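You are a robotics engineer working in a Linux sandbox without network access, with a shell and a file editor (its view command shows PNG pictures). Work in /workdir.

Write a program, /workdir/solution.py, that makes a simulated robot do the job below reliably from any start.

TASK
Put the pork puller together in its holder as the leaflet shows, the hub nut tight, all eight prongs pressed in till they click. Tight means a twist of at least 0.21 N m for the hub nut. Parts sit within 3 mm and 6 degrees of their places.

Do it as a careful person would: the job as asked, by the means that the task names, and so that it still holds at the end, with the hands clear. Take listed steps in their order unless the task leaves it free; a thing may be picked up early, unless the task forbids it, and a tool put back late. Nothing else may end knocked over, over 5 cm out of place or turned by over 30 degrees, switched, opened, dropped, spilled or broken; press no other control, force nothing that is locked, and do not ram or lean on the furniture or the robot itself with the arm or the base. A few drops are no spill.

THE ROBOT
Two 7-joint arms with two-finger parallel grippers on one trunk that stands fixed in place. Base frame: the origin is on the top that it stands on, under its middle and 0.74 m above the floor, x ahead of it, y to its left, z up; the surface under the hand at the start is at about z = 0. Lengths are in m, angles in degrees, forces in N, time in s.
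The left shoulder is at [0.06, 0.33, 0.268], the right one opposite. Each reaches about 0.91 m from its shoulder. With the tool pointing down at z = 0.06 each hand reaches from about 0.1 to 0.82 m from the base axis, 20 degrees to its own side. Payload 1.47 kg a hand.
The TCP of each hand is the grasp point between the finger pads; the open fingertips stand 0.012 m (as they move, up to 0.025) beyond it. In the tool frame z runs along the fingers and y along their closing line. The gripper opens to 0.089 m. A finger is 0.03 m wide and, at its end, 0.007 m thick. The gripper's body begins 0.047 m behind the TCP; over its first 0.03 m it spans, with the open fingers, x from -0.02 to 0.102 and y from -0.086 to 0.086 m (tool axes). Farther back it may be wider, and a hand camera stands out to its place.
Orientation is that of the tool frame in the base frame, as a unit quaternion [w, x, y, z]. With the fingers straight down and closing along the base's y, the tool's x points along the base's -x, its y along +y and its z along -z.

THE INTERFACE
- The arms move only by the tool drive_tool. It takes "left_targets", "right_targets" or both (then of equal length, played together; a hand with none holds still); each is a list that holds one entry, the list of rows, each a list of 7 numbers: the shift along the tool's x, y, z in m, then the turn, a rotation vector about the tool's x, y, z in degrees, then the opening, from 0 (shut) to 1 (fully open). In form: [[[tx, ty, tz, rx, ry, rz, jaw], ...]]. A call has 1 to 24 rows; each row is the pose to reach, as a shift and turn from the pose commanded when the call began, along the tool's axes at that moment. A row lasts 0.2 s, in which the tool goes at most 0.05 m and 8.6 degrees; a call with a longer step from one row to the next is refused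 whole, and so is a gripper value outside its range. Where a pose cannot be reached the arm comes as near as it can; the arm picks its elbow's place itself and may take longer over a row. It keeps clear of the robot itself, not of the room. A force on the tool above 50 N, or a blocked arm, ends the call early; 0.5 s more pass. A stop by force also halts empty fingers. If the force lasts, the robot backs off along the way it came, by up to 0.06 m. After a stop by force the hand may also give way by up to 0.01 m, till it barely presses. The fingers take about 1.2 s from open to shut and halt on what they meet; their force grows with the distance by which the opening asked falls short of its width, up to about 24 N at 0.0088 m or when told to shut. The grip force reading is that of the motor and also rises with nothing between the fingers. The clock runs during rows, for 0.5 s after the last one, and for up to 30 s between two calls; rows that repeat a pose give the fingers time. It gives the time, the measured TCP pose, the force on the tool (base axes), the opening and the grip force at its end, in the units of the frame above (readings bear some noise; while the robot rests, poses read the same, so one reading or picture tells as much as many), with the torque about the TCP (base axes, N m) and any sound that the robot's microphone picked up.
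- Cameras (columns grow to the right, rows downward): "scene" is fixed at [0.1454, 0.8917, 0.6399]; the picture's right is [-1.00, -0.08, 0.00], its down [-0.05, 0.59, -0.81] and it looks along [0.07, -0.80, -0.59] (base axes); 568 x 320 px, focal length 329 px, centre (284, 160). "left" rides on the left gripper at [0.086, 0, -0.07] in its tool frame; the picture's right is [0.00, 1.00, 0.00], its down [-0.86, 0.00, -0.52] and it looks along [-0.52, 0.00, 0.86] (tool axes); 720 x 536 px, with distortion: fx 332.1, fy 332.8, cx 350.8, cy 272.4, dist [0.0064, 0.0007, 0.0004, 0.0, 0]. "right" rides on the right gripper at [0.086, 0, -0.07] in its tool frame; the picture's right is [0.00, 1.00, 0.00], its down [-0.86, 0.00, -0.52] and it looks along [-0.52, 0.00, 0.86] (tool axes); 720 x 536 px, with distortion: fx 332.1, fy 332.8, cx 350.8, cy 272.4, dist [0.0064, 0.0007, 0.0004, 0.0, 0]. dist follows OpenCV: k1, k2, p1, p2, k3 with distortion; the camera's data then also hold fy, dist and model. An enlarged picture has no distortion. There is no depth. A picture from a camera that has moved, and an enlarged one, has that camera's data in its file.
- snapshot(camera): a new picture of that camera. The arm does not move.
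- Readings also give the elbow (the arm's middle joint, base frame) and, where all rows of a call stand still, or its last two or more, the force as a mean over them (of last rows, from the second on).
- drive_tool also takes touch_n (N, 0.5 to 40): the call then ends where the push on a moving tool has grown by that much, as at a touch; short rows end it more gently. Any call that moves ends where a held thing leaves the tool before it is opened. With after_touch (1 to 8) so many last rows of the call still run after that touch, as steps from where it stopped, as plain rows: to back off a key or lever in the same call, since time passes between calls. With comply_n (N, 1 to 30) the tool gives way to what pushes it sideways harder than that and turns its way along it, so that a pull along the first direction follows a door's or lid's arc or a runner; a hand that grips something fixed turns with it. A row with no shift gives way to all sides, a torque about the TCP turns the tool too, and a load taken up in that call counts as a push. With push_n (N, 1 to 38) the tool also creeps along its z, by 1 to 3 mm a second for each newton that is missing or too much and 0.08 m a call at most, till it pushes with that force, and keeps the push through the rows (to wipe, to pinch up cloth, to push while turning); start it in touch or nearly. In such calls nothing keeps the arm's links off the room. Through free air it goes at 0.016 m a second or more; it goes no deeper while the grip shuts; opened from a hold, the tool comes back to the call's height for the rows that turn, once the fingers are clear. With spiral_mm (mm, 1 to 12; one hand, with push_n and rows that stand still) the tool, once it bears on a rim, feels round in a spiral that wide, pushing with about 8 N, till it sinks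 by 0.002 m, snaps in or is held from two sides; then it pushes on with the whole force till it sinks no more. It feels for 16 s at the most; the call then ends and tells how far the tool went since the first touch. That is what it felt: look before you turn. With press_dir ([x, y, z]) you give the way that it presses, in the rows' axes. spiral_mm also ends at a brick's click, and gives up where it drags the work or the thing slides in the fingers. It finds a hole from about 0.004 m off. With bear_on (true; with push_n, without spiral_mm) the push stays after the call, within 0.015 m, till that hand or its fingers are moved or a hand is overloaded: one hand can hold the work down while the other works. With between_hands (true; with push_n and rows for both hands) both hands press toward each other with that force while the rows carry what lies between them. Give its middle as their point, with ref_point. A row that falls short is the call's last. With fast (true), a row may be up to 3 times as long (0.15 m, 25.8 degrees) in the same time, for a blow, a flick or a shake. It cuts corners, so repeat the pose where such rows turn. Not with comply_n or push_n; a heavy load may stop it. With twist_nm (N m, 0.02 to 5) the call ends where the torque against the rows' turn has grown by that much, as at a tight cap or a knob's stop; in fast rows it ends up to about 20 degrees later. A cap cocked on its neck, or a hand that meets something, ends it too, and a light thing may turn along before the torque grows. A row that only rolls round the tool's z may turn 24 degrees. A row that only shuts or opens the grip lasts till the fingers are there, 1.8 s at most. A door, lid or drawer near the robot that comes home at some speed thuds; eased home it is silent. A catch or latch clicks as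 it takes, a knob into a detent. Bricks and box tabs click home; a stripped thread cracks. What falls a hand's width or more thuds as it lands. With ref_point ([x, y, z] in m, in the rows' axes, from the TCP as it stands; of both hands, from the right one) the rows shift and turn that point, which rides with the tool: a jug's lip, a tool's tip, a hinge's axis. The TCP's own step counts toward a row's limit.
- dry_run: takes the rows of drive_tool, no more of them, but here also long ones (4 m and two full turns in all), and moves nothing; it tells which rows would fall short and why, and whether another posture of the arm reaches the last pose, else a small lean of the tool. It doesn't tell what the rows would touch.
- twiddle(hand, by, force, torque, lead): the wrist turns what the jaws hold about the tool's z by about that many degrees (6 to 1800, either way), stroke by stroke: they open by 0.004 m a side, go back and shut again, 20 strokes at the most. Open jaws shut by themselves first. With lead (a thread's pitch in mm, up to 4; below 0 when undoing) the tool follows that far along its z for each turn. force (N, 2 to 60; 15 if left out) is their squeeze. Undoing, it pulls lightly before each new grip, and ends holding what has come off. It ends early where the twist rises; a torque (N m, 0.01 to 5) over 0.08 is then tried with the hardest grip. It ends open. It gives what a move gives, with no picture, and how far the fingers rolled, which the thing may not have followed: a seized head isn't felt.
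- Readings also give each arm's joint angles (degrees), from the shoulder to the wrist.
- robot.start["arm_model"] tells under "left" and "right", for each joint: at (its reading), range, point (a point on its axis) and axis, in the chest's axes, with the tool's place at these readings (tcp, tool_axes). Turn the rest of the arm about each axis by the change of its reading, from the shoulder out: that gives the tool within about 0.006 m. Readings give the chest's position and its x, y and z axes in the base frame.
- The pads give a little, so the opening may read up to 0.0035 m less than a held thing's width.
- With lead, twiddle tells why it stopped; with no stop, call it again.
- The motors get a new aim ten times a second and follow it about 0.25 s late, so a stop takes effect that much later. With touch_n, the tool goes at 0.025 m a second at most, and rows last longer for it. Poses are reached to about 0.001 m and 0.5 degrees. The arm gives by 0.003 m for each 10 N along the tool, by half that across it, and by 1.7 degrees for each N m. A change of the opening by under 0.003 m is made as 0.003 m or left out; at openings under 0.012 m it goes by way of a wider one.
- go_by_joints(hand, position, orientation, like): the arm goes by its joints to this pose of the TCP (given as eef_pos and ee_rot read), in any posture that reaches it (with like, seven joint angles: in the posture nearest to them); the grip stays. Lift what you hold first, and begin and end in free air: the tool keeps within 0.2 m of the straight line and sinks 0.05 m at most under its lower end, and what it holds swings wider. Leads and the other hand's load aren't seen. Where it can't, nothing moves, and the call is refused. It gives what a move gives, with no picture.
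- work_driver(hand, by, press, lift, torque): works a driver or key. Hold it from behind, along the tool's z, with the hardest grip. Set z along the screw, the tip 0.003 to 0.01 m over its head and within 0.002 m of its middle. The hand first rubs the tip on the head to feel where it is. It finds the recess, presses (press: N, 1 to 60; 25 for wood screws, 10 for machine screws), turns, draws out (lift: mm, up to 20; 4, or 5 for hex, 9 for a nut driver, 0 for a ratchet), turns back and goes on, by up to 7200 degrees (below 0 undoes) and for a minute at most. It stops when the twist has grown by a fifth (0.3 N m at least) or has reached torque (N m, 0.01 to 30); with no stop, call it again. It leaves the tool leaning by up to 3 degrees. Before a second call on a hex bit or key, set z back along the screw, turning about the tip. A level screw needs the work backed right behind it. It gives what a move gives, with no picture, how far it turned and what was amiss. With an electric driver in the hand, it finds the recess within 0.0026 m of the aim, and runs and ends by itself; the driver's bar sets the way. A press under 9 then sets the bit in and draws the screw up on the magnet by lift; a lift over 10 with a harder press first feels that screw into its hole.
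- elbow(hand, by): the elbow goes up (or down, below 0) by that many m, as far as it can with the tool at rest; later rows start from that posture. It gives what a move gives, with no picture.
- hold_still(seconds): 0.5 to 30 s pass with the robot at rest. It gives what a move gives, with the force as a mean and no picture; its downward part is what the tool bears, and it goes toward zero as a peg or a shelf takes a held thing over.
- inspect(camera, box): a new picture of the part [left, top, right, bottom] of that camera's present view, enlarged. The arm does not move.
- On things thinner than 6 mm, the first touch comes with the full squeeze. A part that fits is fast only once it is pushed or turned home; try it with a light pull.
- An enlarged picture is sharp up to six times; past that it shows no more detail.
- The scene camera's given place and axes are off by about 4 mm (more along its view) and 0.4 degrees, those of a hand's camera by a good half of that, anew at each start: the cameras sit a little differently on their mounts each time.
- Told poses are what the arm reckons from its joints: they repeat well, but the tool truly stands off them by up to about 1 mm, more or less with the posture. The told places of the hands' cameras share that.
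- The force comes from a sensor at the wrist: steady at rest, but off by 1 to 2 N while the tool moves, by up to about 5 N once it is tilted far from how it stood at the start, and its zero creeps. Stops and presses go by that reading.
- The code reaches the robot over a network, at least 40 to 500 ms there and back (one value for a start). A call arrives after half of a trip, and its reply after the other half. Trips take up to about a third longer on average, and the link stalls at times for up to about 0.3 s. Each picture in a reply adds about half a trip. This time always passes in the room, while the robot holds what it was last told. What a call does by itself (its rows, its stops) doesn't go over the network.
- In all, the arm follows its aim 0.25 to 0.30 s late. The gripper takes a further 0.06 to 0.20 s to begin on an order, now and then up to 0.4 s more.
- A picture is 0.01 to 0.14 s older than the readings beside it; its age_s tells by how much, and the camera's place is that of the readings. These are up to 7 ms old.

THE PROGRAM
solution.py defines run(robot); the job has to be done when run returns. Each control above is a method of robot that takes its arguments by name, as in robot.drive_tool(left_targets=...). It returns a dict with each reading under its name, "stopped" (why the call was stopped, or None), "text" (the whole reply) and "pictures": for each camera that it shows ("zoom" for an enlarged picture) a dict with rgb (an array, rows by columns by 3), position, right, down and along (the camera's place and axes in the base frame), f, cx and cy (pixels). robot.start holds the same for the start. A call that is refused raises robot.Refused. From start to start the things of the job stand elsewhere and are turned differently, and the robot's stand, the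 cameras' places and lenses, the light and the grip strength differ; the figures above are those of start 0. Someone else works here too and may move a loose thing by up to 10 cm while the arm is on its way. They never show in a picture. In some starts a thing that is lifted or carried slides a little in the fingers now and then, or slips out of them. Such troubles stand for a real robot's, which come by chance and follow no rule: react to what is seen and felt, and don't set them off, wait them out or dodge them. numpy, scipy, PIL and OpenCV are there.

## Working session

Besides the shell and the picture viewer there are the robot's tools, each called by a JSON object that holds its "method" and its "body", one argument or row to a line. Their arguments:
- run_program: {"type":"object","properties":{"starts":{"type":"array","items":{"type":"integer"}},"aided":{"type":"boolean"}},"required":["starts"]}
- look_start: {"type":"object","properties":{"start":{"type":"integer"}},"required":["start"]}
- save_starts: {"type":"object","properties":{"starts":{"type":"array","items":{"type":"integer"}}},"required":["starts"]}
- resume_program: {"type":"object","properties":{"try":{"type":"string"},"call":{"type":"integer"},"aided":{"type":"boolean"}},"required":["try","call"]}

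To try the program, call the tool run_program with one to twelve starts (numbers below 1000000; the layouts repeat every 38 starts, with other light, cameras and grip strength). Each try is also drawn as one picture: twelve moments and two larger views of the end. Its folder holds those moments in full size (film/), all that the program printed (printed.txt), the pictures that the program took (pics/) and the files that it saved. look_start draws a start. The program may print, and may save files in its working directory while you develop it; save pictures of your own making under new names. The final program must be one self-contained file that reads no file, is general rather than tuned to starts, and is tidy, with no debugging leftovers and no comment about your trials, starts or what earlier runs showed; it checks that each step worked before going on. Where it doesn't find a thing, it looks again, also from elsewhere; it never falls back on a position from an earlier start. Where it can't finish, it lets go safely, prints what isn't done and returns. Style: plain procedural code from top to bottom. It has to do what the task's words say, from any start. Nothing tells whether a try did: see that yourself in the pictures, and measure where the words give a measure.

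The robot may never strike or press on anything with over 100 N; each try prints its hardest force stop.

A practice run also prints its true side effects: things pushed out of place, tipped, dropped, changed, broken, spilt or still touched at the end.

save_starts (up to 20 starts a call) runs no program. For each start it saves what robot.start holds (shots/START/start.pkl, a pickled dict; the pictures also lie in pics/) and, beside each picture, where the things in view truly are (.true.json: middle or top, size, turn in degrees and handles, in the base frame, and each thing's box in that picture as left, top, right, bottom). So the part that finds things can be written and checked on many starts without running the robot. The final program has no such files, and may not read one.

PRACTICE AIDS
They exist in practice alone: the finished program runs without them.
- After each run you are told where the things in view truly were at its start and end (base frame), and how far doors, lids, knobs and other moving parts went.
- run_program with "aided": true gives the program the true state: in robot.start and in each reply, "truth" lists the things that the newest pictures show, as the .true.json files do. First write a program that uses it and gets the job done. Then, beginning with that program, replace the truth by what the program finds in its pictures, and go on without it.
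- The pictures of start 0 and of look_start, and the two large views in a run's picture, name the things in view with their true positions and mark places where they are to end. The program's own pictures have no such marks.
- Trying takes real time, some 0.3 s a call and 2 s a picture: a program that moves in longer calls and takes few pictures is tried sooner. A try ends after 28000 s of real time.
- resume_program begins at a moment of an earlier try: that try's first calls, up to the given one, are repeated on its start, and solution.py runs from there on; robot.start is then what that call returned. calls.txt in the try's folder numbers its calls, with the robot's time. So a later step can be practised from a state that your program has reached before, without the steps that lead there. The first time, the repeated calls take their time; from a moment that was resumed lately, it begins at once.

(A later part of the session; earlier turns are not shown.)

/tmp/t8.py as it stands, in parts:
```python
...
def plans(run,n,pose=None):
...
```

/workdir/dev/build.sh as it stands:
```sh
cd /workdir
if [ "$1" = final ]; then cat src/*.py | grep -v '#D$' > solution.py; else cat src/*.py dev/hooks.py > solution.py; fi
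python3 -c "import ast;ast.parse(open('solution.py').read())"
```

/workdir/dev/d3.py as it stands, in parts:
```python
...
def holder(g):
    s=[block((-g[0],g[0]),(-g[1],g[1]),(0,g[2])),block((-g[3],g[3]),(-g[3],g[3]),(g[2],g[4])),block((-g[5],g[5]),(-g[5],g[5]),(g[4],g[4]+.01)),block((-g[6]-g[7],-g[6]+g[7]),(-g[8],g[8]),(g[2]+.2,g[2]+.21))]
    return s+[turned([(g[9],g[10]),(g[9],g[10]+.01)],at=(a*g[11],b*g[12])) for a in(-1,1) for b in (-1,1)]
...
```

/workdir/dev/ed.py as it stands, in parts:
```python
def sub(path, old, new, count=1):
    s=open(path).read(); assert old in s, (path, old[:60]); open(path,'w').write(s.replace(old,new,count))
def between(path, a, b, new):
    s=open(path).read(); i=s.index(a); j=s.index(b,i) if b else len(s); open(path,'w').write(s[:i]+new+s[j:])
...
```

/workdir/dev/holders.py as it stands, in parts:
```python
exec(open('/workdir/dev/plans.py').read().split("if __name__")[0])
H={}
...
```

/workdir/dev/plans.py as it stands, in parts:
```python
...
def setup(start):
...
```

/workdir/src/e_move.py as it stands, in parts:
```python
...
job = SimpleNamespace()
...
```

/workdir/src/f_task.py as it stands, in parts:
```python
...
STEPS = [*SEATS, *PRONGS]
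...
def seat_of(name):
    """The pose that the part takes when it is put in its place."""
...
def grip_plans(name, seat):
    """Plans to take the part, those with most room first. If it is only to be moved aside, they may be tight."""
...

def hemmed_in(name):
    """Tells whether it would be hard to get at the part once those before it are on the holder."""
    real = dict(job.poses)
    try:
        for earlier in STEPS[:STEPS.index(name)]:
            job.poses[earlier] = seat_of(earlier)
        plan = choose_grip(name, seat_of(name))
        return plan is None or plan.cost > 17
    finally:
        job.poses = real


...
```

```bash
cd /workdir; cat src/c_fit.py src/d_find.py
```

```text
def inside(shape, points, margin):
    """Which of the points lie in the shape when it is grown by the margin."""
    found = np.zeros(points.shape[:-1], bool)
    for solid in shape:
        if 'low' in solid:
            found |= ((points > solid['low'] - margin) & (points < solid['high'] + margin)).all(-1)
            continue
        outer, inner = solid['outer'], solid['inner']
        r, z = np.hypot(points[..., 0] - solid['at'][0], points[..., 1] - solid['at'][1]), points[..., 2] - solid['at'][2]
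        near = (z > outer[0, 1] - margin) & (z < outer[-1, 1] + margin) & (r < outer[:, 0].max() + margin)
        r, height = r[near], z[near]
        hit = r < np.interp(height, outer[:, 1], outer[:, 0]) + margin
        if len(inner):
            hit &= r > np.interp(height, inner[:, 1], inner[:, 0]) - margin
        found[near] |= hit
    return found


def distance(shape, points):
    """How far each point lies from the shape, with its bores filled."""
    gaps = []
    for solid in shape:
        if 'low' in solid:
            gaps.append(length(np.maximum(np.maximum(solid['low'] - points, points - solid['high']), 0)))
            continue
        local, outer = points - solid['at'], solid['outer']
        r, z = length(local[..., :2]), local[..., 2]
        gaps += [np.hypot(np.maximum(r - max(r0, r1), 0), z - np.clip(z, z0, z1))
                 for (r0, z0), (r1, z1) in zip(outer, outer[1:]) if z1 > z0]
    return np.min(gaps, axis=0)


def skin(shape, spacing):
    """Points on the outside of a shape."""
    points = []
    for solid in shape:
        if 'low' in solid:
            ticks = [np.linspace(low, high, int((high - low) / spacing) + 2)
                     for low, high in zip(solid['low'], solid['high'])]
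            grid = np.stack(np.meshgrid(*ticks), -1).reshape(-1, 3)
            points.append(grid[((grid == solid['low']) | (grid == solid['high'])).any(1)])
            continue
        profile = np.vstack([solid['outer'][0] * [0, 1], solid['outer']])
        rings = [ring for first, second in zip(profile, profile[1:])
                 for ring in np.linspace(first, second, int(length(second - first) / spacing) + 2)[1:]]
        points += [ring_points(solid['at'] + UP * z, r, spacing)[:, :3] for r, z in rings]
    return np.vstack(points)


def height_of(name):
    return max(solid['outer'][-1, 1] for solid in SHAPES[name] if 'outer' in solid)


def radius_of(name):
    return max(solid['outer'][:, 0].max() for solid in SHAPES[name] if 'outer' in solid)


def ends_of(name, pose):
    return to_base(pose, [0 * UP, height_of(name) * UP])


def flipped(name, pose):
    return chain(pose, (height_of(name) * UP, turn([180, 0, 0])))


def line_points(start, end, spacing):
    """Points along a line, each followed by the line's direction."""
    step = np.subtract(end, start)
    count = int(round(length(step) / spacing))
    along = (np.arange(count)[:, None] + 0.5) / max(count, 1)
    return np.hstack([start + along * step, np.tile(step / max(length(step), 1e-9), (count, 1))])


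def ring_points(middle, radius, spacing):
    angle = np.linspace(0, 2 * np.pi, max(8, int(2 * np.pi * radius / spacing)), endpoint=False)
    cos, sin, zero = np.cos(angle), np.sin(angle), 0 * angle
    return np.hstack([middle + radius * np.c_[cos, sin, zero], np.c_[-sin, cos, zero]])


def shape_edges(shape, eye, spacing):
    """Creases and silhouettes of a shape seen from the eye, in the shape's frame."""
    edges = []
    for solid in shape:
        if 'low' in solid:
            corners = np.array([solid['low'], solid['high']])
            for axis in range(3):
                for i, j in ((0, 0), (0, 1), (1, 0), (1, 1)):
                    ends = corners.copy()
                    ends[:, axis - 1], ends[:, axis - 2] = corners[i, axis - 1], corners[j, axis - 2]
                    edges.append(line_points(*ends, 2 * spacing))
            continue
        at, outer = solid['at'], solid['outer']
        edges += [ring_points(at + UP * z, r, spacing) for r, z in np.vstack([outer, solid['inner']]) if r > 0]
        sight = eye - at
            if z1 - z0 > spacing:
                cosine = (r0 + (r1 - r0) * (sight[2] - z0) / (z1 - z0)) / length(sight[:2])
                for side in (-1, 1) if abs(cosine) < 1 else ():
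                    out = turn(UP * (heading(sight) + side * np.degrees(np.arccos(cosine))))[:, 0]
                    edges.append(line_points(at + out * r0 + UP * z0, at + out * r1 + UP * z1, spacing))
    return np.vstack(edges)


def unhidden(points, eye, bodies):
    """Which of the points can be seen from the eye past the bodies, pairs of shape and pose."""
    ways = (eye - points) / length(eye - points)[:, None]
    steps = np.r_[0.3, 0.6, 1, 1.5, np.arange(2, 30, 1.5), np.arange(30, length(eye - points).max(initial=0) / MM, 5)] * MM
    rays = points[:, None] + steps[:, None] * ways[:, None]
    clear = np.ones(len(points), bool)
    for shape, pose in bodies:
        clear[clear] = ~inside(shape, to_local(pose, rays[clear]), -0.1 * MM).any(1)
    return clear


# ---------------------------------------------------------------- measuring in pictures

def project(view, points):
    local = to_local(view.pose, points)
    flat = local[..., :2] / np.maximum(local[..., 2:], 1e-3)
    flat = flat * (1 + view.bulge * (flat ** 2).sum(-1, keepdims=True))
    return flat * view.focal + view.centre


def in_picture(view, pixels):
    return ((pixels > 3) & (pixels < np.array(view.rgb.shape[1::-1]) - 4)).all(-1)


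def sample(image, pixels):
    pixels = np.asarray(pixels, np.float32)
    return cv2.remap(image, pixels[..., 0], pixels[..., 1], cv2.INTER_LINEAR, borderMode=cv2.BORDER_REPLICATE)


def prepare(view):
    """Adds a smoothed picture, its noise and a field of edge directions that ignores contrast."""
    view.smooth = cv2.GaussianBlur(np.sqrt(view.rgb.astype(np.float32) + 8), (0, 0), 1.0)
    gx, gy = (cv2.Sobel(view.smooth, cv2.CV_32F, *order, scale=0.125) for order in ((1, 0), (0, 1)))
    xx, yy, xy = (gx * gx).sum(2), (gy * gy).sum(2), (gx * gy).sum(2)
    view.noise = max(float(np.sqrt(np.median(xx + yy))), 0.012)
    view.field = np.dstack([xx - yy, 2 * xy]) / (xx + yy + (3 * view.noise) ** 2)[..., None]
    return view


def visible_edges(view, shape, pose, others=()):
    """Points on the edges of a placed shape that the view shows, and the edges' normals in the picture."""
    eye = view.pose[0]
    spacing = max(1.0 * MM, 7 * length(pose[0] - eye) / view.focal[0])
    edges = shape_edges(shape, to_local(pose, eye), min(spacing, 4 * MM))
    points, ways = to_base(pose, edges[:, :3]), edges[:, 3:] @ pose[1].T
    keep = in_picture(view, project(view, points))
    keep[keep] = unhidden(points[keep], eye, [(shape, pose), *view.screens, *others])
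    points, ways = points[keep], ways[keep]
    along = project(view, points + ways * 1e-4) - project(view, points)
    return points, along[:, ::-1] * [1, -1] / (length(along)[:, None] + 1e-12)


def edge_offsets(view, pixels, normals, reach):
    """For each pixel, how far along its normal the best edge lies, and how clear that edge is (0 to 1)."""
    steps = np.arange(-reach - 1, reach + 1.01, 0.5)
    across = pixels[:, None] + steps[:, None] * normals[:, None]
    along = (normals[:, ::-1] * [1, -1])[:, None]
    profile = sum(sample(view.smooth, across + side * along) for side in (-2, 0, 2)) / 3
    slope = length(profile[:, 2:] - profile[:, :-2]) / view.noise
    steps = steps[1:-1]
    peak = (slope[:, 1:-1] >= slope[:, :-2]) & (slope[:, 1:-1] >= slope[:, 2:])
    merit = peak * slope[:, 1:-1] / (slope[:, 1:-1] + 3) * (1 - 0.5 * (steps[1:-1] / reach) ** 2)
    best, rows = merit.argmax(1) + 1, np.arange(len(pixels))
    before, top, after = slope[rows, best - 1], slope[rows, best], slope[rows, best + 1]
    offsets = steps[best] + np.clip(0.25 * (before - after) / np.minimum(before - 2 * top + after, -1e-6), -0.5, 0.5)
    return offsets, peak[rows, best - 1] * top ** 2 / (top ** 2 + 6)


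def doubled(normals):
    return np.c_[normals[:, 0] ** 2 - normals[:, 1] ** 2, 2 * normals[:, 0] * normals[:, 1]].astype(np.float32)


def edges_met(view, pixels, normals):
    """For each pixel, how surely an edge passes through it across its normal (0 to 1)."""
    offsets, clear = edge_offsets(view, pixels, normals, 2)
    field = sample(view.field, (pixels + offsets[:, None] * normals)[None])[0]
    return clear * (abs(offsets) < 1.2) * ((field * doubled(normals)).sum(1) > 0.8 * length(field))


def pixel_slopes(pixels_at, values, spread):
    """The pixels at the values, and how they move with each value per unit of its spread."""
    pixels = pixels_at(values)
    nudges = np.diag(spread * 1e-3)
    slopes = [[(moved - here) * 1e3 for moved, here in zip(pixels_at(values + nudge), pixels)] for nudge in nudges]
    return pixels, [np.stack(of_view, -1) for of_view in zip(*slopes)]


def settle(views, normals, pixels_at, values, spread, reaches=(5, 3, 2, 2)):
    """Moves the values, kept near zero by their spread, till the model's pixels lie on edges.

    Returns them with the share of the model's edge points that are met.
    """
    for reach in reaches:
        pixels, slopes = pixel_slopes(pixels_at, values, spread)
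        offsets, clear = np.hstack([edge_offsets(*found, reach) for found in zip(views, pixels, normals)])
        rates = np.einsum('nik,ni->nk', np.vstack(slopes), np.vstack(normals))
        prior, step = values / np.maximum(spread, 1e-12), np.zeros(len(values))
        for _ in range(6):
            weights = 0.2 * clear / (1 + ((offsets - rates @ step) / (0.3 * reach)) ** 2)
            weighted = rates.T * weights
            step = np.linalg.solve(weighted @ rates + np.eye(len(values)), weighted @ offsets - prior)
        values = values + step * spread
    met = np.hstack([edges_met(*found) for found in zip(views, pixels_at(values), normals)])
    return values, float(met.sum() / (len(met) + 10))


def grid_starts(views, normals, pixels_at, search):
    """The few best values on a grid that spans the search range, and the grid's pitch in pixels."""
    pixels, slopes = pixel_slopes(pixels_at, 0 * search, search)
    spans = np.percentile(abs(np.einsum('nik,ni->nk', np.vstack(slopes), np.vstack(normals))), 85, axis=0)
    pitch = 2.0
    while np.prod(2 * (spans // pitch) + 1) > 12000:
        pitch *= 1.15
    ticks = [np.linspace(-1, 1, 2 * int(n) + 1) if n else [0] for n in spans // pitch]
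    grid = np.stack(np.meshgrid(*ticks), -1).reshape(-1, len(search)).astype(np.float32)
    support = 0
    for view, here, slope, normal in zip(views, pixels, slopes, normals):
        few = slice(None, None, len(here) // 300 + 1)
        moved = (grid @ slope[few].reshape(-1, len(search)).T.astype(np.float32)).reshape(len(grid), -1, 2)
        field = sample(cv2.GaussianBlur(view.field, (0, 0), 0.5 * pitch), moved + here[few].astype(np.float32))
        support = support + field.reshape(len(grid), -1) @ doubled(normal[few]).ravel()
    starts = []
    for _ in range(3):
        starts.append(grid[support.argmax()])
        support[(abs(grid - starts[-1]) * spans < 2.5 * pitch).all(1)] = -np.inf
    return [start * search for start in starts], pitch


def shifted(pose, values, frame):
    """The pose after a shift and a turn (six values) along and about the axes of the frame."""
    spin = turn(frame[1] @ values[3:])
    return frame[0] + frame[1] @ values[:3] + spin @ (pose[0] - frame[0]), spin @ pose[1]


def merit_of(result):
    return result[1]


def fit(views, shape, pose, spread, search=None, frame=None, others=()):
    """Fits a shape to the views from a rough pose; returns the pose and the share of its edges that are met.

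    Spread (how far each value is free) and search (how far it is scanned) are three shifts in mm and three
    turns in degrees, in the frame, which is upright at the pose unless given.
    """
    units = np.array([MM, MM, MM, 1, 1, 1])
    frame = frame or (pose[0], np.eye(3))

    def model(start):
        placed = shifted(pose, start, frame)
        found = [(view, *visible_edges(view, shape, placed, others)) for view in views]
        found = [(view, to_local(placed, points), normals) for view, points, normals in found if len(points) > 15]

        def pixels_at(values):
            moved = shifted(pose, values, frame)
            return [project(view, to_base(moved, points)) for view, points, _ in found]
        return [view for view, _, _ in found], [normals for _, _, normals in found], pixels_at

    starts, pitch = [np.zeros(6)], 4
    if search is not None and (seen := model(starts[0]))[0]:
        found, pitch = grid_starts(*seen, np.array(search) * units)
        starts += found
    best = np.zeros(6), 0.0
    for start in starts:
        seen = model(start)
        if seen[0]:
            result = settle(*seen, start, np.array(spread) * units, (np.ceil(pitch) + 2, 4, 3, 2, 2))
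            best = max(best, result, key=merit_of)
    return shifted(pose, best[0], frame), best[1]


# ---------------------------------------------------------------- finding things by colour

def blank_out(mask, view, shape, pose):
    for solid in shape:
        points = to_base(pose, skin([solid], 0.02))
        points = points[to_local(view.pose, points)[:, 2] > 0.25 * length(points - view.pose[0])]
        if len(points):
            cv2.fillConvexPoly(mask, cv2.convexHull(np.int32(project(view, points))), 0)


def colour_masks(view):
    """Masks of the table's green, the parts' colours, and of all that the robot leaves in sight."""
    logs = np.log(cv2.GaussianBlur(view.rgb.astype(np.float32), (0, 0), 1.0) + 4)
    red, blue = logs[..., 0] - logs[..., 1], logs[..., 2] - logs[..., 1]
    seen = np.ones(red.shape, np.uint8)
    seen[-20:] = 0
    for shape, pose in view.screens + TRUNK:
        blank_out(seen, view, shape, pose)
    greenish = (red + blue < -0.2) & (red < 0.03) & (blue > -0.55)
    table = (np.median(red[greenish]), np.median(blue[greenish])) if greenish.mean() > 0.05 else (-0.15, -0.23)
    red, blue = red - table[0], blue - table[1]
    masks = {'seen': cv2.erode(seen, np.ones((11, 11))) > 0,
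             'green': (red + blue < 0.2) & (abs(red - blue) < 0.2),
             'red': (red > 0.4) & (blue > -0.1),
             'yellow': (red > 0.18) & (blue < -0.28)}
    masks['grey'] = ~(masks['green'] | masks['red'] | masks['yellow'])
    return {colour: (mask & masks['seen']).astype(np.float32) for colour, mask in masks.items()}


CELL = 4 * MM
MAP = np.stack(np.meshgrid(np.arange(-0.2, 0.85, CELL), np.arange(-1, 1, CELL), [8 * MM], indexing='ij'), -1)[:, :, 0]


def table_map(views, height=0.0):
    """The views' colour masks laid on the table; green seen from anywhere beats what hides it from elsewhere."""
    layers = dict.fromkeys(views[0].masks, 0)
    for view in views:
        pixels = project(view, MAP + UP * height)
        for colour, mask in view.masks.items():
            layers[colour] = np.maximum(layers[colour], sample(mask, pixels) * in_picture(view, pixels))
    return {colour: layer if colour in ('green', 'seen') else layer * (1 - layers['green'])
            for colour, layer in layers.items()}


def footprint_guesses(layers, colour, reach_of, yaws):
    """The best few places and yaws for a patch of a colour with green around it.

    reach_of(x, y) tells how many mm a point of the thing's frame lies outside the patch (nan: no matter).
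    """
    ticks = np.arange(-62, 63) * CELL
    offsets = np.stack(np.meshgrid(ticks, ticks, [0], indexing='ij'), -1)[:, :, 0]
    best, best_yaw = np.full(MAP.shape[:2], -1.0), np.zeros(MAP.shape[:2])
    for yaw in yaws:
        local = offsets @ turn(UP * yaw) / MM
        reach = reach_of(local[..., 0], local[..., 1])
        patch, rim = (reach < -2) & (reach > -40), (reach > 4) & (reach < 24)
        score = (cv2.filter2D(layers[colour] - layers['green'], -1, patch / patch.sum())
                 + cv2.filter2D(layers['green'] - layers[colour], -1, rim / rim.sum()))
        best_yaw[score > best] = yaw
        best = np.maximum(best, score)
    guesses = []
    least = max(0.6, 0.75 * best.max())
    while len(guesses) < 3 and best.max() > least:
        cell = np.unravel_index(best.argmax(), best.shape)
        guesses.append((*MAP[cell][:2], best_yaw[cell]))
        best[length(MAP - MAP[cell]) < 0.06] = -1
    return guesses


def on_plane(view, pixel, height):
    way = view.pose[1] @ np.r_[(pixel - view.centre) / view.focal, 1]
    return view.pose[0] + way * (height - view.pose[0][2]) / min(way[2], -0.05)


def yellow_spots(view, height):
    """The middles of small yellow patches with table around them."""
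    count, labels, _, middles = cv2.connectedComponentsWithStats(view.masks['yellow'].astype(np.uint8))
    spots = []
    for label in range(1, count):
        patch, spot = (labels == label).astype(np.uint8), on_plane(view, middles[label], height)
        area = patch.sum() * (length(spot - view.pose[0]) / view.focal[0] / MM) ** 2
        rim = cv2.dilate(patch, np.ones((15, 15))) > cv2.dilate(patch, np.ones((7, 7)))
        if 200 < area < 3500 and view.masks['green'][rim].mean() > 0.3:
            spots.append(spot)
    return spots


def rough_poses(name, views):
    """Poses that the colours suggest for a thing, each with the range (mm, degrees) to search around it."""
    if name in ('sleeve', 'nut'):
        height = SHAPES[name][0]['outer'][-1, 1] * 0.6
        return [(standing(*spot[:2]), 8, 0) for view in views for spot in yellow_spots(view, height)]
    layers = table_map(views)
    if name in ('guard', 'disc'):
        colour, radius, yaws = ('red', 78, [0]) if name == 'guard' else ('grey', 68, [0, 30, 60])
        guesses = footprint_guesses(layers, colour, lambda x, y: np.hypot(x, y) - radius, [0])
        return [(standing(x, y, 0, yaw), 12, 15 * (name == 'disc')) for x, y, _ in guesses for yaw in yaws]
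    if name == 'leaflet':
        guesses = footprint_guesses(layers, 'grey', lambda x, y: np.where(y < 40, np.maximum(abs(x) - 210, -y), np.nan),
                                    range(-135, -44, 3))
        return [(chain(standing(x, y, 0, yaw), (0 * UP, LEAFLET_LEAN)), 30, 4) for x, y, yaw in guesses]
    half = SHAPES[name][0]['high'] / MM
    guesses = footprint_guesses(layers, 'grey', lambda x, y: np.maximum(abs(x) - half[0], abs(y) - half[1]),
                                range(0, 180, 5))
    return [(standing(x, y, 0, yaw + flip), 12, 6) for x, y, yaw in guesses for flip in (0, 180)]


def candidates(name, shape, views, others=()):
    """Poses of a thing that fit the views, with their merit, the best first."""
    found = []
    for pose, shift, spin in rough_poses(name, views):
        ranges = [shift, shift, 0, 0, 0, spin]
        counts = np.array([len(visible_edges(view, shape, pose, others)[0]) for view in views])
        fits = [fit([views[k]], shape, pose, ranges, ranges, others=others) for k in np.argsort(-counts)[:2]]
        weights = np.sort(counts)[::-1][:2] + 1
        merits = np.array([merit for _, merit in fits])
        found.append((fits[np.argmax(merits * weights)][0], merits @ weights / weights.sum()))
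    return sorted(found, key=merit_of, reverse=True)


# ---------------------------------------------------------------- finding a part that may lie any way

COLOURS = {'guard': 'red', 'disc': 'grey', 'sleeve': 'yellow', 'nut': 'yellow'}
KEYED = ('shaft', 'disc')


def ground_heights(others):
    """How high things reach over each cell of the map: all of them, and only those lower than the fitted guard."""
    heights, levels = np.zeros((2, *MAP.shape[:2])), np.arange(0.5, 220, 1.5) * MM
    for shape, pose in others:
        near = length((MAP - pose[0])[..., :2]) < 0.15
        columns = (MAP[near] * [1, 1, 0])[:, None] + levels[:, None] * UP
        for layer in heights[:1 + (pose[0][2] < 0.07)]:
            layer[near] = np.maximum(layer[near], (inside(shape, to_local(pose, columns), 0) * levels).max(1))
    return heights


def open_cells(place, radius, leaflet):
    """The cells around the place, but for those under the leaflet and the robot."""
    beside = to_local(standing(*leaflet[0], yaw_of(leaflet)), MAP)
    free = (length((MAP - place)[..., :2]) < radius) & (MAP[..., 0] > -0.05) & (MAP[..., 0] < 0.7)
    free &= (beside[..., 1] < 0) | (abs(beside[..., 0]) > 0.22)
    for base in (*BASES.values(), 0):
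        free &= length(MAP - base) > 0.07
    return np.argwhere(free)


def tilt_step(name):
    """The step between tilts that moves the part's ends by about two cells."""
    return 90 / np.ceil(max(height_of(name) / 2, radius_of(name)) * np.pi / 4 / CELL)


def attitudes(name):
    step, steepest = tilt_step(name), 45 if name in ('guard', 'disc') else 91 if name in COLOURS else 130
    return [turn(UP * azimuth) @ turn([0, -tilt, 0]) for tilt in np.arange(0, steepest, step)
            for azimuth in np.linspace(0, 360, int(360 * np.sin(np.radians(tilt)) / step) + 1, endpoint=False)]


def resting_places(points, cells, grounds):
    """Lets a part, given by points about its middle, down on the grounds at each cell; returns its middles."""
    points, strides = points[np.argsort(points[:, 2])], [MAP.shape[1], 1]
    underside = points[np.unique(np.round(points[:, :2] / (2 * CELL)), axis=0, return_index=True)[1]]
    steps = np.round(underside[:, :2] / CELL).astype(int) @ strides
    upper, lower = ((ground.ravel()[(cells @ strides)[:, None] + steps] - underside[:, 2]).max(1) for ground in grounds)
    places = MAP[tuple(cells.T)][:, :2]
    return np.vstack([np.c_[places, upper], np.c_[places, lower][lower < upper]])


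def strange_edges(view, known):
    """For eight directions, how clear an edge passes near each pixel, but for the edges of known things."""
    free = view.masks['seen'].copy()
    for name, pose in known.items():
        points, normals = visible_edges(view, SHAPES[name], pose)
        pixels, along = project(view, points), normals[:, ::-1] * [7, -7]
        cv2.polylines(free, np.int32(np.stack([pixels - along, pixels + along], 1)), False, 0, 7)
        if name in ('leaflet', 'shaft', *PRONGS):
            blank_out(free, view, SHAPES[name], pose)
    angles, near = np.arange(8) * np.pi / 4, cv2.getStructuringElement(cv2.MORPH_ELLIPSE, (9, 9))
    return np.array([cv2.dilate(np.float32(free * (view.field @ [-np.cos(a), -np.sin(a)])), near) for a in angles])


def half_outline(name):
    """Edge points of the part's round body, about its middle, on one side of it."""
    body = [solid for solid in SHAPES[name][:2] if 'outer' in solid and not solid['at'].any()]
    if name == 'shaft':
        body.append(turned([(7, 1.5), (7, 44.5)]))
    edges = shape_edges(body, np.array([9.0, 0, 0]), 3 * MM) - np.r_[0, 0, height_of(name) / 2, 0, 0, 0]
    edges = edges[(edges[:, 1] > 0) & ((abs(edges[:, 5]) > 0.5) | (edges[:, 0] > 3.5 * MM) | (name in COLOURS))]
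    return edges[np.linspace(0, len(edges) - 1, 30).astype(int)]


def outline_support(view, strange, colour, edges, middles, axis):
    """How well the view bears out both sides of a round part about each of the middles."""
    across, met = unit(np.cross(axis, view.pose[0] - middles)), []
    for side in (-1, 1):
        frames = np.stack([np.cross(across, axis), side * across, axis + 0 * across], 1)
        points = middles[:, None] + edges[:, :3] @ frames
        pixels = project(view, points)
        ways = project(view, points + edges[:, 3:] * MM @ frames) - pixels
        x, y = np.moveaxis(np.clip(pixels + 0.5, 0, np.array(view.rgb.shape[1::-1]) - 1).astype(int), -1, 0)
        bins = np.round(np.arctan2(ways[..., 1], ways[..., 0]) * 8 / np.pi).astype(int) % 8
        met.append(strange[bins, y, x] * in_picture(view, pixels))
        if colour:
            met[-1] += 0.4 * sample(view.masks[colour], project(view, middles[:, None] + 0.7 * edges[:, :3] @ frames))
    return (np.min(met, axis=0) + np.mean(met, axis=0)).mean(1) / 2


def best_two(merits):
    return np.sort(merits, axis=0)[-2:].mean(0)


def likely_poses(name, views, known, cells):
    """The few poses over the cells, standing, lying or leaning, in which the part best explains the views."""
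    grounds = ground_heights([(SHAPES[other], pose) for other, pose in known.items()])
    half, edges = UP * height_of(name) / 2, half_outline(name)
    points, stranges = skin(SHAPES[name], 6 * MM) - half, [strange_edges(view, known) for view in views]
    found, poses = [], []
    for axes in attitudes(name):
        middles = resting_places(points @ axes.T, cells, grounds)
        for stride, count in ((7, 150), (1, 10)):
            scores = best_two([outline_support(view, strange, COLOURS.get(name), edges[stride // 2::stride], middles, axes[:, 2])
                               for view, strange in zip(views, stranges)])
            best = np.argsort(-scores)[:count]
            middles, scores = middles[best], scores[best]
        found += [(score, (middle - axes @ half, axes)) for score, middle in zip(scores, middles)]
    for score, pose in sorted(found, key=lambda entry: -entry[0]):
        if len(poses) < 8 and all(length(ends_of(name, pose) - ends_of(name, other)).max() > 0.015 for other in poses):
            poses.append(pose)
            log(f'   lead {score:.2f} {show(pose)} axis {pose[1][:, 2]}')  #D
    return poses


def fit_roll(views, name, pose, others):
    """Finds how the shaft or the disc is turned about its own axis."""
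    rolled = [chain(pose, standing(0, 0, 0, roll)) for roll in range(-45, 45, 10)]
    return max((fit(views, SHAPES[name], start, [0.5, 0.5, 0, 0, 0, 5], [0, 0, 0, 0, 0, 5], start, others)
                for start in rolled), key=merit_of)


def laid_flat(name, pose):
    """The pose standing or lying on the bare table that is closest to the given one."""
    tilt = 0 if tilt_of(pose) < 45 else 94.2 if name == 'shaft' else 90
    axes = turn(unit(np.cross(UP, pose[1][:, 2])) * (tilt - tilt_of(pose))) @ pose[1]
    lowest = (skin(SHAPES[name], 4 * MM) @ axes[2]).min() if tilt else 0
    return np.r_[(ends_of(name, pose).mean(0) - axes[:, 2] * height_of(name) / 2)[:2], -lowest], axes


def evidence(view, name, pose, others):
    """How well the view bears out the part: by its colour, and by edges that do not run on past its ends."""
    here, before, behind = (fit([view], SHAPES[name], chain(pose, standing(0, 0, shift * height_of(name))),
                                [1, 1, 1, 0.5, 0.5, 0], others=others)[1] for shift in (0, -1.2, 1.2))
    if name in COLOURS:
        pixels = project(view, to_base(pose, skin(SHAPES[name], 4 * MM)))
        return here * min(3 * sample(view.masks[COLOURS[name]], pixels[None]).mean(), 1)
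    return here - max(min(before, behind) - 0.1, 0)


def fit_stray(name, guess, views, others):
    """Fits a part that may lie any way. Its merit is that in the two views that show it best."""
    shape, ranges = SHAPES[name], [5, 5, 8, 0.7 * tilt_step(name), 0.7 * tilt_step(name), 0]
    pose, merit = fit(views, shape, guess, ranges, ranges, (ends_of(name, guess).mean(0), guess[1]), others)
    flat = laid_flat(name, pose)
    points = to_base(flat, skin(shape, 4 * MM))
    if (length(ends_of(name, flat) - ends_of(name, pose)).max() < 10 * MM and abs(tilt_of(flat) - tilt_of(pose)) < 14
            and not any(inside(other, to_local(place, points), -2 * MM).any() for other, place in others)):
        ranges = [6, 6, 0, 0, 0, 4 * (tilt_of(flat) > 45)]
        flat, flat_merit = fit(views, shape, flat, ranges, ranges, (ends_of(name, flat).mean(0), np.eye(3)), others)
        pose = flat if flat_merit > 0.75 * merit else pose
    if name in KEYED:
        pose, _ = fit_roll(views, name, pose, others)
    merits = [evidence(view, name, pose, others) for view in views]
    log(f'   stray {show(pose)} mid {ends_of(name, pose).mean(0) / MM} axis {pose[1][:, 2]} q {np.array(merits)}')  #D
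    return pose, best_two(merits)
```

```bash
cd /workdir; cat dev/hooks.py; cat dev/drops.py; cat dev/lg.sh; ls dev; ls runs | tail -30
```

```text
# ==== development only
import pickle, time, os
np.set_printoptions(precision=2, suppress=True, linewidth=170)
DBG = SimpleNamespace(n=0, f=open('log.txt', 'w'), truth=[], pics=0, calls=0, dumps=0, resume=None, drop=[], last=None, seed=0, searches=0, span=(0.05, 1), skip=False)
TNAME = dict(shaft='drive shaft', guard='splash guard', sleeve='spacer sleeve', disc='prong disc', nut='hub nut')
def log(s):
    DBG.f.write(f"[{job.reading['time_s']:.0f}] {s}\n"); DBG.f.flush()
def show(p): return f"({p[0][0]*1e3:.1f} {p[0][1]*1e3:.1f} {p[0][2]*1e3:.1f} y{yaw_of(p):.1f} t{tilt_of(p):.1f})"
def log_reply(r):
    for l in r['text'].split('\n'):
        if l.startswith(('heard', 'stopped')) and 'as much as was asked' not in l: log('   ! ' + l[:200])
def log_drive(hand, aim, error, twist, n, options):
    r = job.reading
    log(f"      . {hand[0]} n{n} {show(measured(hand))} err {error*1e3} {twist} F{np.array(r[hand+'_ft_force'])} o{opening_of(hand)*1e3:.1f} J{np.array(r[hand+'_joint angles']).astype(int)} {'STOP' if r['stopped'] else ''}")
def log_slide(old, new, frame, merit):
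    d = (to_base(new, to_local(old, frame[0])) - frame[0]) @ frame[1]
    log(f"   slide {d*1e3} {turn_of(new[1] @ old[1].T) @ frame[1]} q{merit:.2f}")
def plan_text(name, plan):
    t = chain(inverse(job.poses[name]), plan.tool); j = arm_posture(plan.hand, stacked([plan.tool, plan.at_seat]))[0]
    return f"cost {plan.cost:.1f} {plan.hand} w{plan.width/MM:.0f} o{plan.opening/MM:.0f} lean {np.degrees(np.arccos(-t[1][2,2]))*-np.sign(t[1][2,0]):.0f} at {(t[0]+t[1][:,2]*0.025)[2]/MM:.0f} tilt {180-tilt_of(plan.tool):.0f}"
def log_plan(name, seat, plan, count, n): log(f'plan {name} {"seat" if seat else "aside"} {plan_text(name, plan)} no {count} of {n}')
def log_truth(tag, hand, name):
    mine = chain(measured(hand), job.grip) if job.held else job.poses[name]
    c = to_base(mine, UP * height_of(name) / 2)
    T = [t for t in DBG.truth if t['name'] == TNAME.get(name, name[:-2])]
    if T:
        t = min(T, key=lambda t: length(c - t['centre']))
        log(f"   truth {tag} {name}: mine-true {(c - t['centre'])*1e3} yaw {yaw_of(mine):.1f}/{t['yaw']} tilt {tilt_of(mine):.1f}/{t['tilt']}")
_make_view, _fit, _run = make_view, fit, run
def make_view(hand, picture):
    v = _make_view(hand, picture); DBG.pics += 1; v.index = DBG.pics
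    cv2.imwrite(f'view{v.index:03d}.png', v.rgb[..., ::-1])
    pickle.dump({k: getattr(v, k) for k in ('pose', 'focal', 'bulge', 'centre', 'screens')}, open(f'view{v.index:03d}.pkl', 'wb'))
    return v
def fit(views, shape, pose, spread, search=None, frame=None, others=()):
    p, q = _fit(views, shape, pose, spread, search, frame, others)
    if not hasattr(views[0], 'masks'):
        name = next((k for k, s in SHAPES.items() if s is shape), 'rack+'); DBG.n += 1
        log(f"   fit#{DBG.n} v{views[0].index} {name} {show(p)} moved {(p[0]-pose[0])*1e3} q{q:.2f}")
        pickle.dump(dict(view=views[0].index, name=name, args=(shape, pose, spread, search, frame, others), result=(p, q)), open(f'fit{DBG.n:03d}.pkl', 'wb'))
    return p, q
class Spy:
    def __init__(s, r): s.r = r; s.start = r.start; s.Refused = r.Refused
    def __getattr__(s, k):
        def call(**kw):
            DBG.calls += 1
            out = getattr(s.r, k)(**kw)
            if k in ('inspect', 'snapshot') and out.get('truth'):
                t = out['truth']; DBG.truth = t['things'] if isinstance(t, dict) else t
            return out
        return call
def dump(tag):
    DBG.dumps += 1
    state = {k: v for k, v in vars(job).items() if k not in ('robot', 'reading')}
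    state['reading'] = {k: v for k, v in job.reading.items() if k not in ('pictures', 'truth')}
    pickle.dump((DBG.calls, state), open(f'state{DBG.dumps:02d}.pkl', 'wb'))
    log(f'=== {tag} state{DBG.dumps:02d} call {DBG.calls}')
_fit_part, _begin = fit_part, begin
class Enough(Exception): pass
def fit_part(name):
    if DBG.last and STEPS.index(name) > STEPS.index(DBG.last): raise Enough
    dump(name); _fit_part(name)
def log_search(name, views, place):
    DBG.searches += 1
    pickle.dump(dict(name=name, views=[v.index for v in views], place=place, poses=job.poses, last=job.lost[name][0], seat=seat_of(name), truth=DBG.truth), open(f'search{DBG.searches:02d}.pkl', 'wb'))
    log(f'search{DBG.searches:02d} {name} round {place/MM} views {[v.index for v in views]} truth ' + str([(np.array(t['centre'])/MM, t['tilt'], t['yaw']) for t in DBG.truth if t['name'] == TNAME.get(name, name[:-2])
        and all(length(ends_of(o, p).mean(0) - t['centre']) > 0.009 for o, p in job.poses.items() if o in PRONGS)]))
_travel = travel
def travel(hand, goal):
    if job.held in DBG.drop:
        DBG.drop.remove(job.held)
        rng = np.random.default_rng(DBG.seed + STEPS.index(job.held) * 10007 + int(abs(job.robot.start['left_eef_pos'][0]) * 1e4))
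        path = in_rows(job.aim[hand], clear_route(hand, goal))
        k = int(rng.uniform(*DBG.span) * len(path))
        if k > 18: drive(hand, path[:k - 18]); path, k = path[k - 18:], 18
        rows = rows_for(hand, in_rows(job.aim[hand], path)[:k + 3])
        for row in rows[hand + '_targets'][0][k:]: row[6] = (job.width + 0.012) / FULL_OPENING
        note_reply(job.robot.drive_tool(**rows)); job.aim[hand] = measured(hand)
        log(f'DROP {job.held} at row {k} of {len(path)} {show(measured(hand))}')
        drive_rows = rows_for(hand, [job.aim[hand]]); note_reply(job.robot.drive_tool(**drive_rows))
        check_hold(hand)
    _travel(hand, goal)
def begin(robot):
    if DBG.resume is None: return _begin(robot)
    import base64
    DBG.calls, state = pickle.loads(base64.b64decode(DBG.resume))
    job.goal, job.lost = None, {}
    vars(job).update(state); job.robot = robot
    job.mishaps = [m for m in job.mishaps if len(m) == 2]
_get_ready = get_ready
def get_ready():
    if DBG.resume is None: _get_ready()
_make_room = make_room
def make_room(name):
    if DBG.resume is None: _make_room(name)
_persist, _note_loss = persist, note_loss
def note_loss(name, pose, place):
    _note_loss(name, pose, place)
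    if DBG.skip: del job.lost[name][1][3:]
def persist(tries, action, *arguments):
    if not (DBG.skip and action is fit_part and arguments[0] in PRONGS): return _persist(tries, action, *arguments)
    ok = _persist(5, action, *arguments)
    log(f'OUTCOME {arguments[0]} {"ok" if ok else "GAVE UP"}')
    if not ok and job.held: _persist(2, lay_aside, job.hand)
    return True
def run(robot):
    t = time.time()
    try: _run(Spy(robot))
    except Enough: leave()
    finally: log(f'end real {time.time()-t:.0f}s cpu {time.process_time():.0f}s')
import sys,glob,re,pickle,numpy as np
for d in sorted(glob.glob(f'/workdir/runs/{sys.argv[1]}*')):
    L=open(d+'/log.txt').read().split('\n'); cur=None; st=d.split('start')[1]
    for l in L:
        if 'DROP' in l or (cur is None and '=== ' in l and 'prong' in l):
            if 'DROP' in l: cur=dict(drop=re.search(r'DROP (.*) at row (\d+) of (\d+)',l).groups(),ev=[],truth=None)
        elif cur is not None:
            m=re.match(r'\[\d+\] search(\d+) .* truth (.*)',l)
            if m:
                cur['ev'].append('s'+m.group(1))
                if cur['truth'] is None and m.group(2)!='[]': cur['truth']=re.sub(r'array|[\[\]\(\)]|\.0?|np\.float64| +',lambda x:' ' if x.group(0).isspace() else '',m.group(2))
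            elif 'truth found' in l:
                e=np.array(re.search(r'mine-true \[(.*?)\]',l).group(1).split(),float); t=re.search(r'tilt (.*)',l).group(1); cur['ev'].append(f'F{np.linalg.norm(e):.0f}mm t{t}')
            elif re.search(r'\] plan ',l): m=re.search(r'(seat|aside) cost (\S+) (\w)\w+ style (\d+)',l); cur['ev'].append(f'{m.group(1)}{float(m.group(2)):.0f}{m.group(3)}{m.group(4)}')
            elif 'SETBACK' in l and 'slipped' not in l or 'SETBACK' in l and cur['ev']:
                e='!'+re.sub(r'(the )?(short|long) prong \d ?|the ','',l.split('SETBACK ')[1])[:14]
                if e not in cur['ev'][-1:]: cur['ev'].append(e)
            elif 'OUTCOME' in l:
                n,k,c=cur['drop']; print(st,n[0]+n[-1],f'{k}/{c}','OK ' if l.endswith('ok') else 'BAD',(cur['truth'] or '')[:48],'|',' '.join(cur['ev'])[:130]); cur=None
# sh dev/lg.sh RUNPREFIX [all]
for d in /workdir/runs/$1*; do echo "## $d"; if [ "$2" = all ]; then cat $d/log.txt; else grep -v "^\[[0-9]*\]       \. " $d/log.txt | grep -v "\] travel"; fi | sed 's/np.float64//g' | cut -c1-190; done
base.py
build.sh
bundle.py
d1.py
d2.py
d3.py
d4.py
d5.py
d6.py
dims.py
drops.py
ed.py
holder0.py
holder1.py
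holders.json
holders.py
hooks.py
kin.py
lg.sh
lib.py
lost.py
m0.png
m1.png
m2.png
mont.py
plans.py
pr.sh
probe1.py
res.sh
showfit.py
surveytest.py
sv.py
vis0.py
x_reach.py
031_start39
031_start40
031_start42
031_start43
031_start45
031_start48
031_start50
032_start105
032_start108
032_start109
032_start21
032_start28
032_start29
032_start32
032_start36
032_start4
032_start77
032_start81
032_start83
033_start38
033_start39
033_start40
033_start42
033_start43
033_start45
033_start48
033_start50
033_start55
033_start59
034_start0
```

```bash
cd /workdir; cat dev/plans.py; cat dev/ed.py; cat dev/lost.py; cat dev/res.sh
```

```text
import sys
exec(open('/workdir/dev/lost.py').read())
h=open('/workdir/dev/hooks.py').read(); exec(h[h.index('def plan_text'):h.index('def log_plan')])
HOLD=json.load(open('/workdir/dev/holders.json'))
def setup(start):
    T=truth(start)
    job.poses={}; job.racked=list(RACK_PLACES); job.mishaps=[]; job.lost={}
    for k,n in NAMES.items():
        if n not in T: print(start,'missing',n); continue
        c=T[n]['centre']; job.poses[k]=standing(c[0],c[1],0,T[n]['yaw'])
    l=job.poses.get('leaflet',standing(0.6,0,0,-90)); job.poses['leaflet']=(l[0]-l[1][:,1]*0.087,l[1]@LEAFLET_LEAN)
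    if 'rack' in job.poses: set_rack(job.poses['rack'])
    job.poses['holder']=standing(*HOLD[str(start)])
def place(name):
    job.poses[name]=seat_of(name)
    if name in job.racked: job.racked.remove(name)
if __name__=='__main__':
    for s in map(int,sys.argv[1:]) if sys.argv[1:] else range(38):
        setup(s); out=f'{s:2d} '; t=time.process_time()
        for name in STEPS:
            if name not in job.poses: out+='| ? '; place(name); continue
            P=grip_plans(name,seat_of(name))
            if P: p=P[0]; lean=180-tilt_of(p.tool); out+=f'|{name[0]}{name[-1]} {p.hand[0].upper()}{p.cost:.0f}'+(f' l{lean:.0f}' if lean>1 else '')
            else: out+=f'| {name} NONE {job.poses[name][0][:2]}'
            place(name)
        print(out,f'{time.process_time()-t:.0f}s',flush=True)
def sub(path, old, new, count=1):
    s=open(path).read(); assert old in s, (path, old[:60]); open(path,'w').write(s.replace(old,new,count))
def between(path, a, b, new):
    s=open(path).read(); i=s.index(a); j=s.index(b,i) if b else len(s); open(path,'w').write(s[:i]+new+s[j:])
A,B,C,D,E,F=['/workdir/src/'+n+'.py' for n in ('a_head','b_shapes','c_fit','d_find','e_move','f_task')]; H='/workdir/dev/hooks.py'
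exec(open('/workdir/dev/showfit.py').read().split("if __name__")[0])
for f in ('e_move','f_task'): exec(open(f'/workdir/src/{f}.py').read())
def log(s): print(s)
def show(p): return f"({p[0][0]*1e3:.1f} {p[0][1]*1e3:.1f} {p[0][2]*1e3:.1f} y{yaw_of(p):.1f} t{tilt_of(p):.1f})"
def case(run,state,first,count=6):
    d=glob.glob(f'/workdir/runs/{run}*')[0]; vars(job).update(pickle.load(open(f'{d}/state{state:02d}.pkl','rb'))[1])
    V=[loadview(d,i) for i in range(first,first+count)]
    for v in V: v.masks=colour_masks(v)
    return V
def search(run,n,quiet=False):
    d=glob.glob(f'/workdir/runs/{run}*')[0]; S=pickle.load(open(f'{d}/search{n:02d}.pkl','rb'))
    vars(job).update(pickle.load(open(sorted(glob.glob(f'{d}/state*.pkl'))[0],'rb'))[1]); job.poses=S['poses']; job.mishaps=[]
    V=[with_colours(loadview(d,i)) for i in S['views']]; name=S['name']
    T=[(np.array(t['centre'])/MM,t['tilt'],t['yaw']) for t in S['truth'] if t['name']==dict(shaft='drive shaft', guard='splash guard', sleeve='spacer sleeve', disc='prong disc', nut='hub nut').get(name,name[:-2])]
    print('##',run,n,name,T)
    return name,V,S
# sh dev/res.sh RUNPREFIX STATENO [extra.py]
cd /workdir; sh dev/build.sh
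python3 - "$@" <<'PY'
import sys,glob,pickle,base64
f=glob.glob(f'runs/{sys.argv[1]}*/state{int(sys.argv[2]):02d}.pkl')[0]; b=open(f,'rb').read()
open('solution.py','a').write(f"\nDBG.resume = {base64.b64encode(b)!r}\n"+(open(sys.argv[3]).read() if len(sys.argv)>3 else ''))
print(f,'call',pickle.loads(b)[0])
PY
```

```bash
cd /workdir; cat > /tmp/e.py <<'EOF'
exec(open('dev/ed.py').read())
between(F,'def hemmed_in(name):','def make_room','''def hemmed_in(name):
    """Tells whether it would be much harder to get at the part once those before it are on the holder."""
    real, before = dict(job.poses), grip_plans(name, seat_of(name))
    job.poses.update({earlier: seat_of(earlier) for earlier in STEPS[:STEPS.index(name)]})
    after = grip_plans(name, seat_of(name))
    job.poses = real
    return len(after) < 3 or after[2].cost > before[2].cost + 6


''')
sub('dev/drops.py',r"""(\w)\w+ style (\d+)',l); cur['ev'].append(f'{m.group(1)}{float(m.group(2)):.0f}{m.group(3)}{m.group(4)}')""",r"""(\w)\w+ w(\d+) o\d+ lean (\S+)',l); cur['ev'].append(f'{m.group(1)}{float(m.group(2)):.0f}{m.group(3)}{m.group(5)}'+('E' if int(m.group(4))>40 else ''))""")
EOF
python3 /tmp/e.py
cat > /tmp/h.py <<'EOF'
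import sys
exec(open('/workdir/dev/plans.py').read().split("if __name__=='__main__':\n    for s")[0])
for s in range(38):
    setup(s); out=f'{s:2d}'
    for name in ('sleeve','disc','nut'):
        if name not in job.poses: continue
        real=dict(job.poses); b=grip_plans(name,seat_of(name))
        for e in STEPS[:STEPS.index(name)]: job.poses[e]=seat_of(e)
        a=grip_plans(name,seat_of(name)); job.poses=real
        f=lambda P:f'{P[0].cost:.0f}/{P[2].cost:.0f}' if len(P)>2 else str(len(P))+'!'
        out+=f' | {name} {f(b)} -> {f(a)}'
    print(out,flush=True)
EOF
time python3 /tmp/h.py
```

```text
 0 | sleeve 6/6 -> 5/5 | disc 18/24 -> 17/23 | nut 11/11 -> 11/11
 1 | sleeve 4/4 -> 4/4 | disc 7/8 -> 6/8 | nut 11/11 -> 11/11
 2 | sleeve 10/10 -> 4/4 | disc 12/17 -> 11/16 | nut 10/10 -> 10/10
3 missing prong disc
 3 | sleeve 6/6 -> 5/5 | nut 11/11 -> 17/19
 4 | sleeve 10/10 -> 4/4 | disc 7/12 -> 6/8 | nut 10/10 -> 10/10
 5 | sleeve 9/9 -> 5/6 | disc 7/11 -> 7/7 | nut 0! -> 0!
 6 | sleeve 5/5 -> 5/5 | disc 8/10 -> 7/9 | nut 11/11 -> 11/11
 7 | sleeve 5/5 -> 5/5 | disc 7/10 -> 6/10 | nut 11/11 -> 11/11
 8 | sleeve 10/10 -> 5/5 | disc 18/33 -> 12/17 | nut 11/11 -> 11/11
 9 | sleeve 11/13 -> 10/12 | disc 18/21 -> 17/21 | nut 11/11 -> 11/11
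10 | sleeve 5/5 -> 5/5 | disc 22/24 -> 17/23 | nut 12/12 -> 11/11
11 missing drying rackTraceback (most recent call last):
  File "/tmp/h.py", line 7, in <module>
    real=dict(job.poses); b=grip_plans(name,seat_of(name))
                                            ~~~~~~~^^^^^^
  File "<string>", line 202, in seat_of
KeyError: 'shaft'

real	0m22.135s
user	0m21.849s
sys	0m0.349s
```

```bash
cd /workdir; cat > /tmp/e.py <<'EOF'
exec(open('dev/ed.py').read())
between(F,'def hemmed_in(name):','def make_room','''def hemmed_in(name):
    """Tells whether it would be much harder to get at the part once those before it are on the holder."""
    real = dict(job.poses)
    for earlier in STEPS[:STEPS.index(name)]:
        job.poses[earlier] = seat_of(earlier)
    seat = seat_of(name)
    later, job.poses = grip_plans(name, seat), real
    now = grip_plans(name, seat)
    return not later or bool(now) and later[0].cost > now[0].cost + 7


''')
EOF
python3 /tmp/e.py
cat > /tmp/h.py <<'EOF'
import sys
exec(open('/workdir/dev/plans.py').read().split("if __name__=='__main__':\n    for s")[0])
for s in range(38):
    setup(s); out=f'{s:2d}'
    if 'shaft' not in job.poses: continue
    for name in ('sleeve','disc','nut'):
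        if name not in job.poses: continue
        real=dict(job.poses)
        for e in STEPS[:STEPS.index(name)]: job.poses[e]=seat_of(e)
        seat=seat_of(name); a=grip_plans(name,seat); job.poses=real; b=grip_plans(name,seat)
        f=lambda P:f'{P[0].cost:.0f}/{P[2].cost:.0f}' if len(P)>2 else str(len(P))+'!'
        out+=f' | {name} {f(b)} -> {f(a)} {"HEM" if hemmed_in(name) else ""}'
    print(out,flush=True)
EOF
time python3 /tmp/h.py
```

```text
 0 | sleeve 5/5 -> 5/5  | disc 17/23 -> 17/23  | nut 11/11 -> 11/11 
 1 | sleeve 4/4 -> 4/4  | disc 6/8 -> 6/8  | nut 11/11 -> 11/11 
 2 | sleeve 4/4 -> 4/4  | disc 11/16 -> 11/16  | nut 10/10 -> 10/10 
3 missing prong disc
 3 | sleeve 5/6 -> 5/5  | nut 10/10 -> 17/19 
 4 | sleeve 4/4 -> 4/4  | disc 6/8 -> 6/8  | nut 10/10 -> 10/10 
 5 | sleeve 5/6 -> 5/6  | disc 7/7 -> 7/7  | nut 0! -> 0! HEM
 6 | sleeve 4/4 -> 5/5  | disc 7/9 -> 7/9  | nut 11/11 -> 11/11 
 7 | sleeve 5/5 -> 5/5  | disc 6/10 -> 6/10  | nut 11/11 -> 11/11 
 8 | sleeve 5/5 -> 5/5  | disc 12/17 -> 12/17  | nut 11/11 -> 11/11 
 9 | sleeve 10/12 -> 10/12  | disc 17/21 -> 17/21  | nut 11/11 -> 11/11 
10 | sleeve 5/5 -> 5/5  | disc 17/23 -> 17/23  | nut 11/11 -> 11/11 
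11 missing drying rack
12 missing spacer sleeve
12 | disc 18/18 -> 18/18  | nut 10/10 -> 10/10 
13 missing drying rack
14 | sleeve 4/4 -> 4/4  | disc 6/10 -> 6/10  | nut 10/11 -> 10/11 
15 | sleeve 6/6 -> 6/6  | disc 11/17 -> 11/17  | nut 11/12 -> 11/11 
16 | sleeve 13/14 -> 13/14  | disc 6/10 -> 6/10  | nut 11/11 -> 32/37 HEM
17 missing drying rack
18 | sleeve 4/4 -> 4/4  | disc 6/8 -> 6/8  | nut 10/10 -> 10/10 
19 | sleeve 4/4 -> 4/4  | disc 11/14 -> 11/14  | nut 11/11 -> 11/11 
20 | sleeve 5/5 -> 5/5  | disc 7/12 -> 7/12  | nut 10/11 -> 16/18 
21 | sleeve 27/28 -> 27/28  | disc 6/8 -> 6/8  | nut 10/10 -> 10/10 
22 | sleeve 4/4 -> 4/4  | disc 6/6 -> 6/6  | nut 11/12 -> 33/34 HEM
23 missing drying rack
24 | sleeve 5/5 -> 5/5  | disc 10/10 -> 10/10  | nut 11/11 -> 11/11 
25 missing prong disc
25 | sleeve 6/6 -> 6/6  | nut 10/10 -> 10/10 
26 | sleeve 5/5 -> 5/5  | disc 17/23 -> 17/23  | nut 15/16 -> 15/16 
27 | sleeve 5/5 -> 5/5  | disc 11/14 -> 11/14  | nut 10/10 -> 10/11 
28 | sleeve 5/5 -> 5/5  | disc 8/13 -> 8/13  | nut 14/15 -> 24/25 HEM
29 missing prong disc
29 | sleeve 25/26 -> 32/34 HEM | nut 11/11 -> 11/11 
30 | sleeve 5/5 -> 5/5  | disc 7/9 -> 7/9  | nut 11/11 -> 11/11 
31 | sleeve 4/4 -> 4/4  | disc 6/7 -> 6/7  | nut 10/10 -> 10/10 
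32 | sleeve 4/4 -> 4/4  | disc 6/6 -> 6/6  | nut 10/10 -> 10/10 
33 | sleeve 5/5 -> 5/5  | disc 7/12 -> 7/12  | nut 22/22 -> 22/22 
34 | sleeve 5/5 -> 5/5  | disc 13/14 -> 13/14  | nut 10/11 -> 10/10 
35 | sleeve 5/5 -> 5/5  | disc 11/14 -> 11/14  | nut 11/12 -> 11/12 
36 | sleeve 4/4 -> 4/4  | disc 6/8 -> 6/8  | nut 10/10 -> 10/10 
37 missing hub nut
37 | sleeve 5/5 -> 5/5  | disc 6/7 -> 6/7 
real	2m2.703s
user	2m0.091s
sys	0m1.815s
```

```bash
cd /workdir; sh dev/build.sh; python3 -m pyflakes solution.py 2>/dev/null | head
```

```text
(no output)
```

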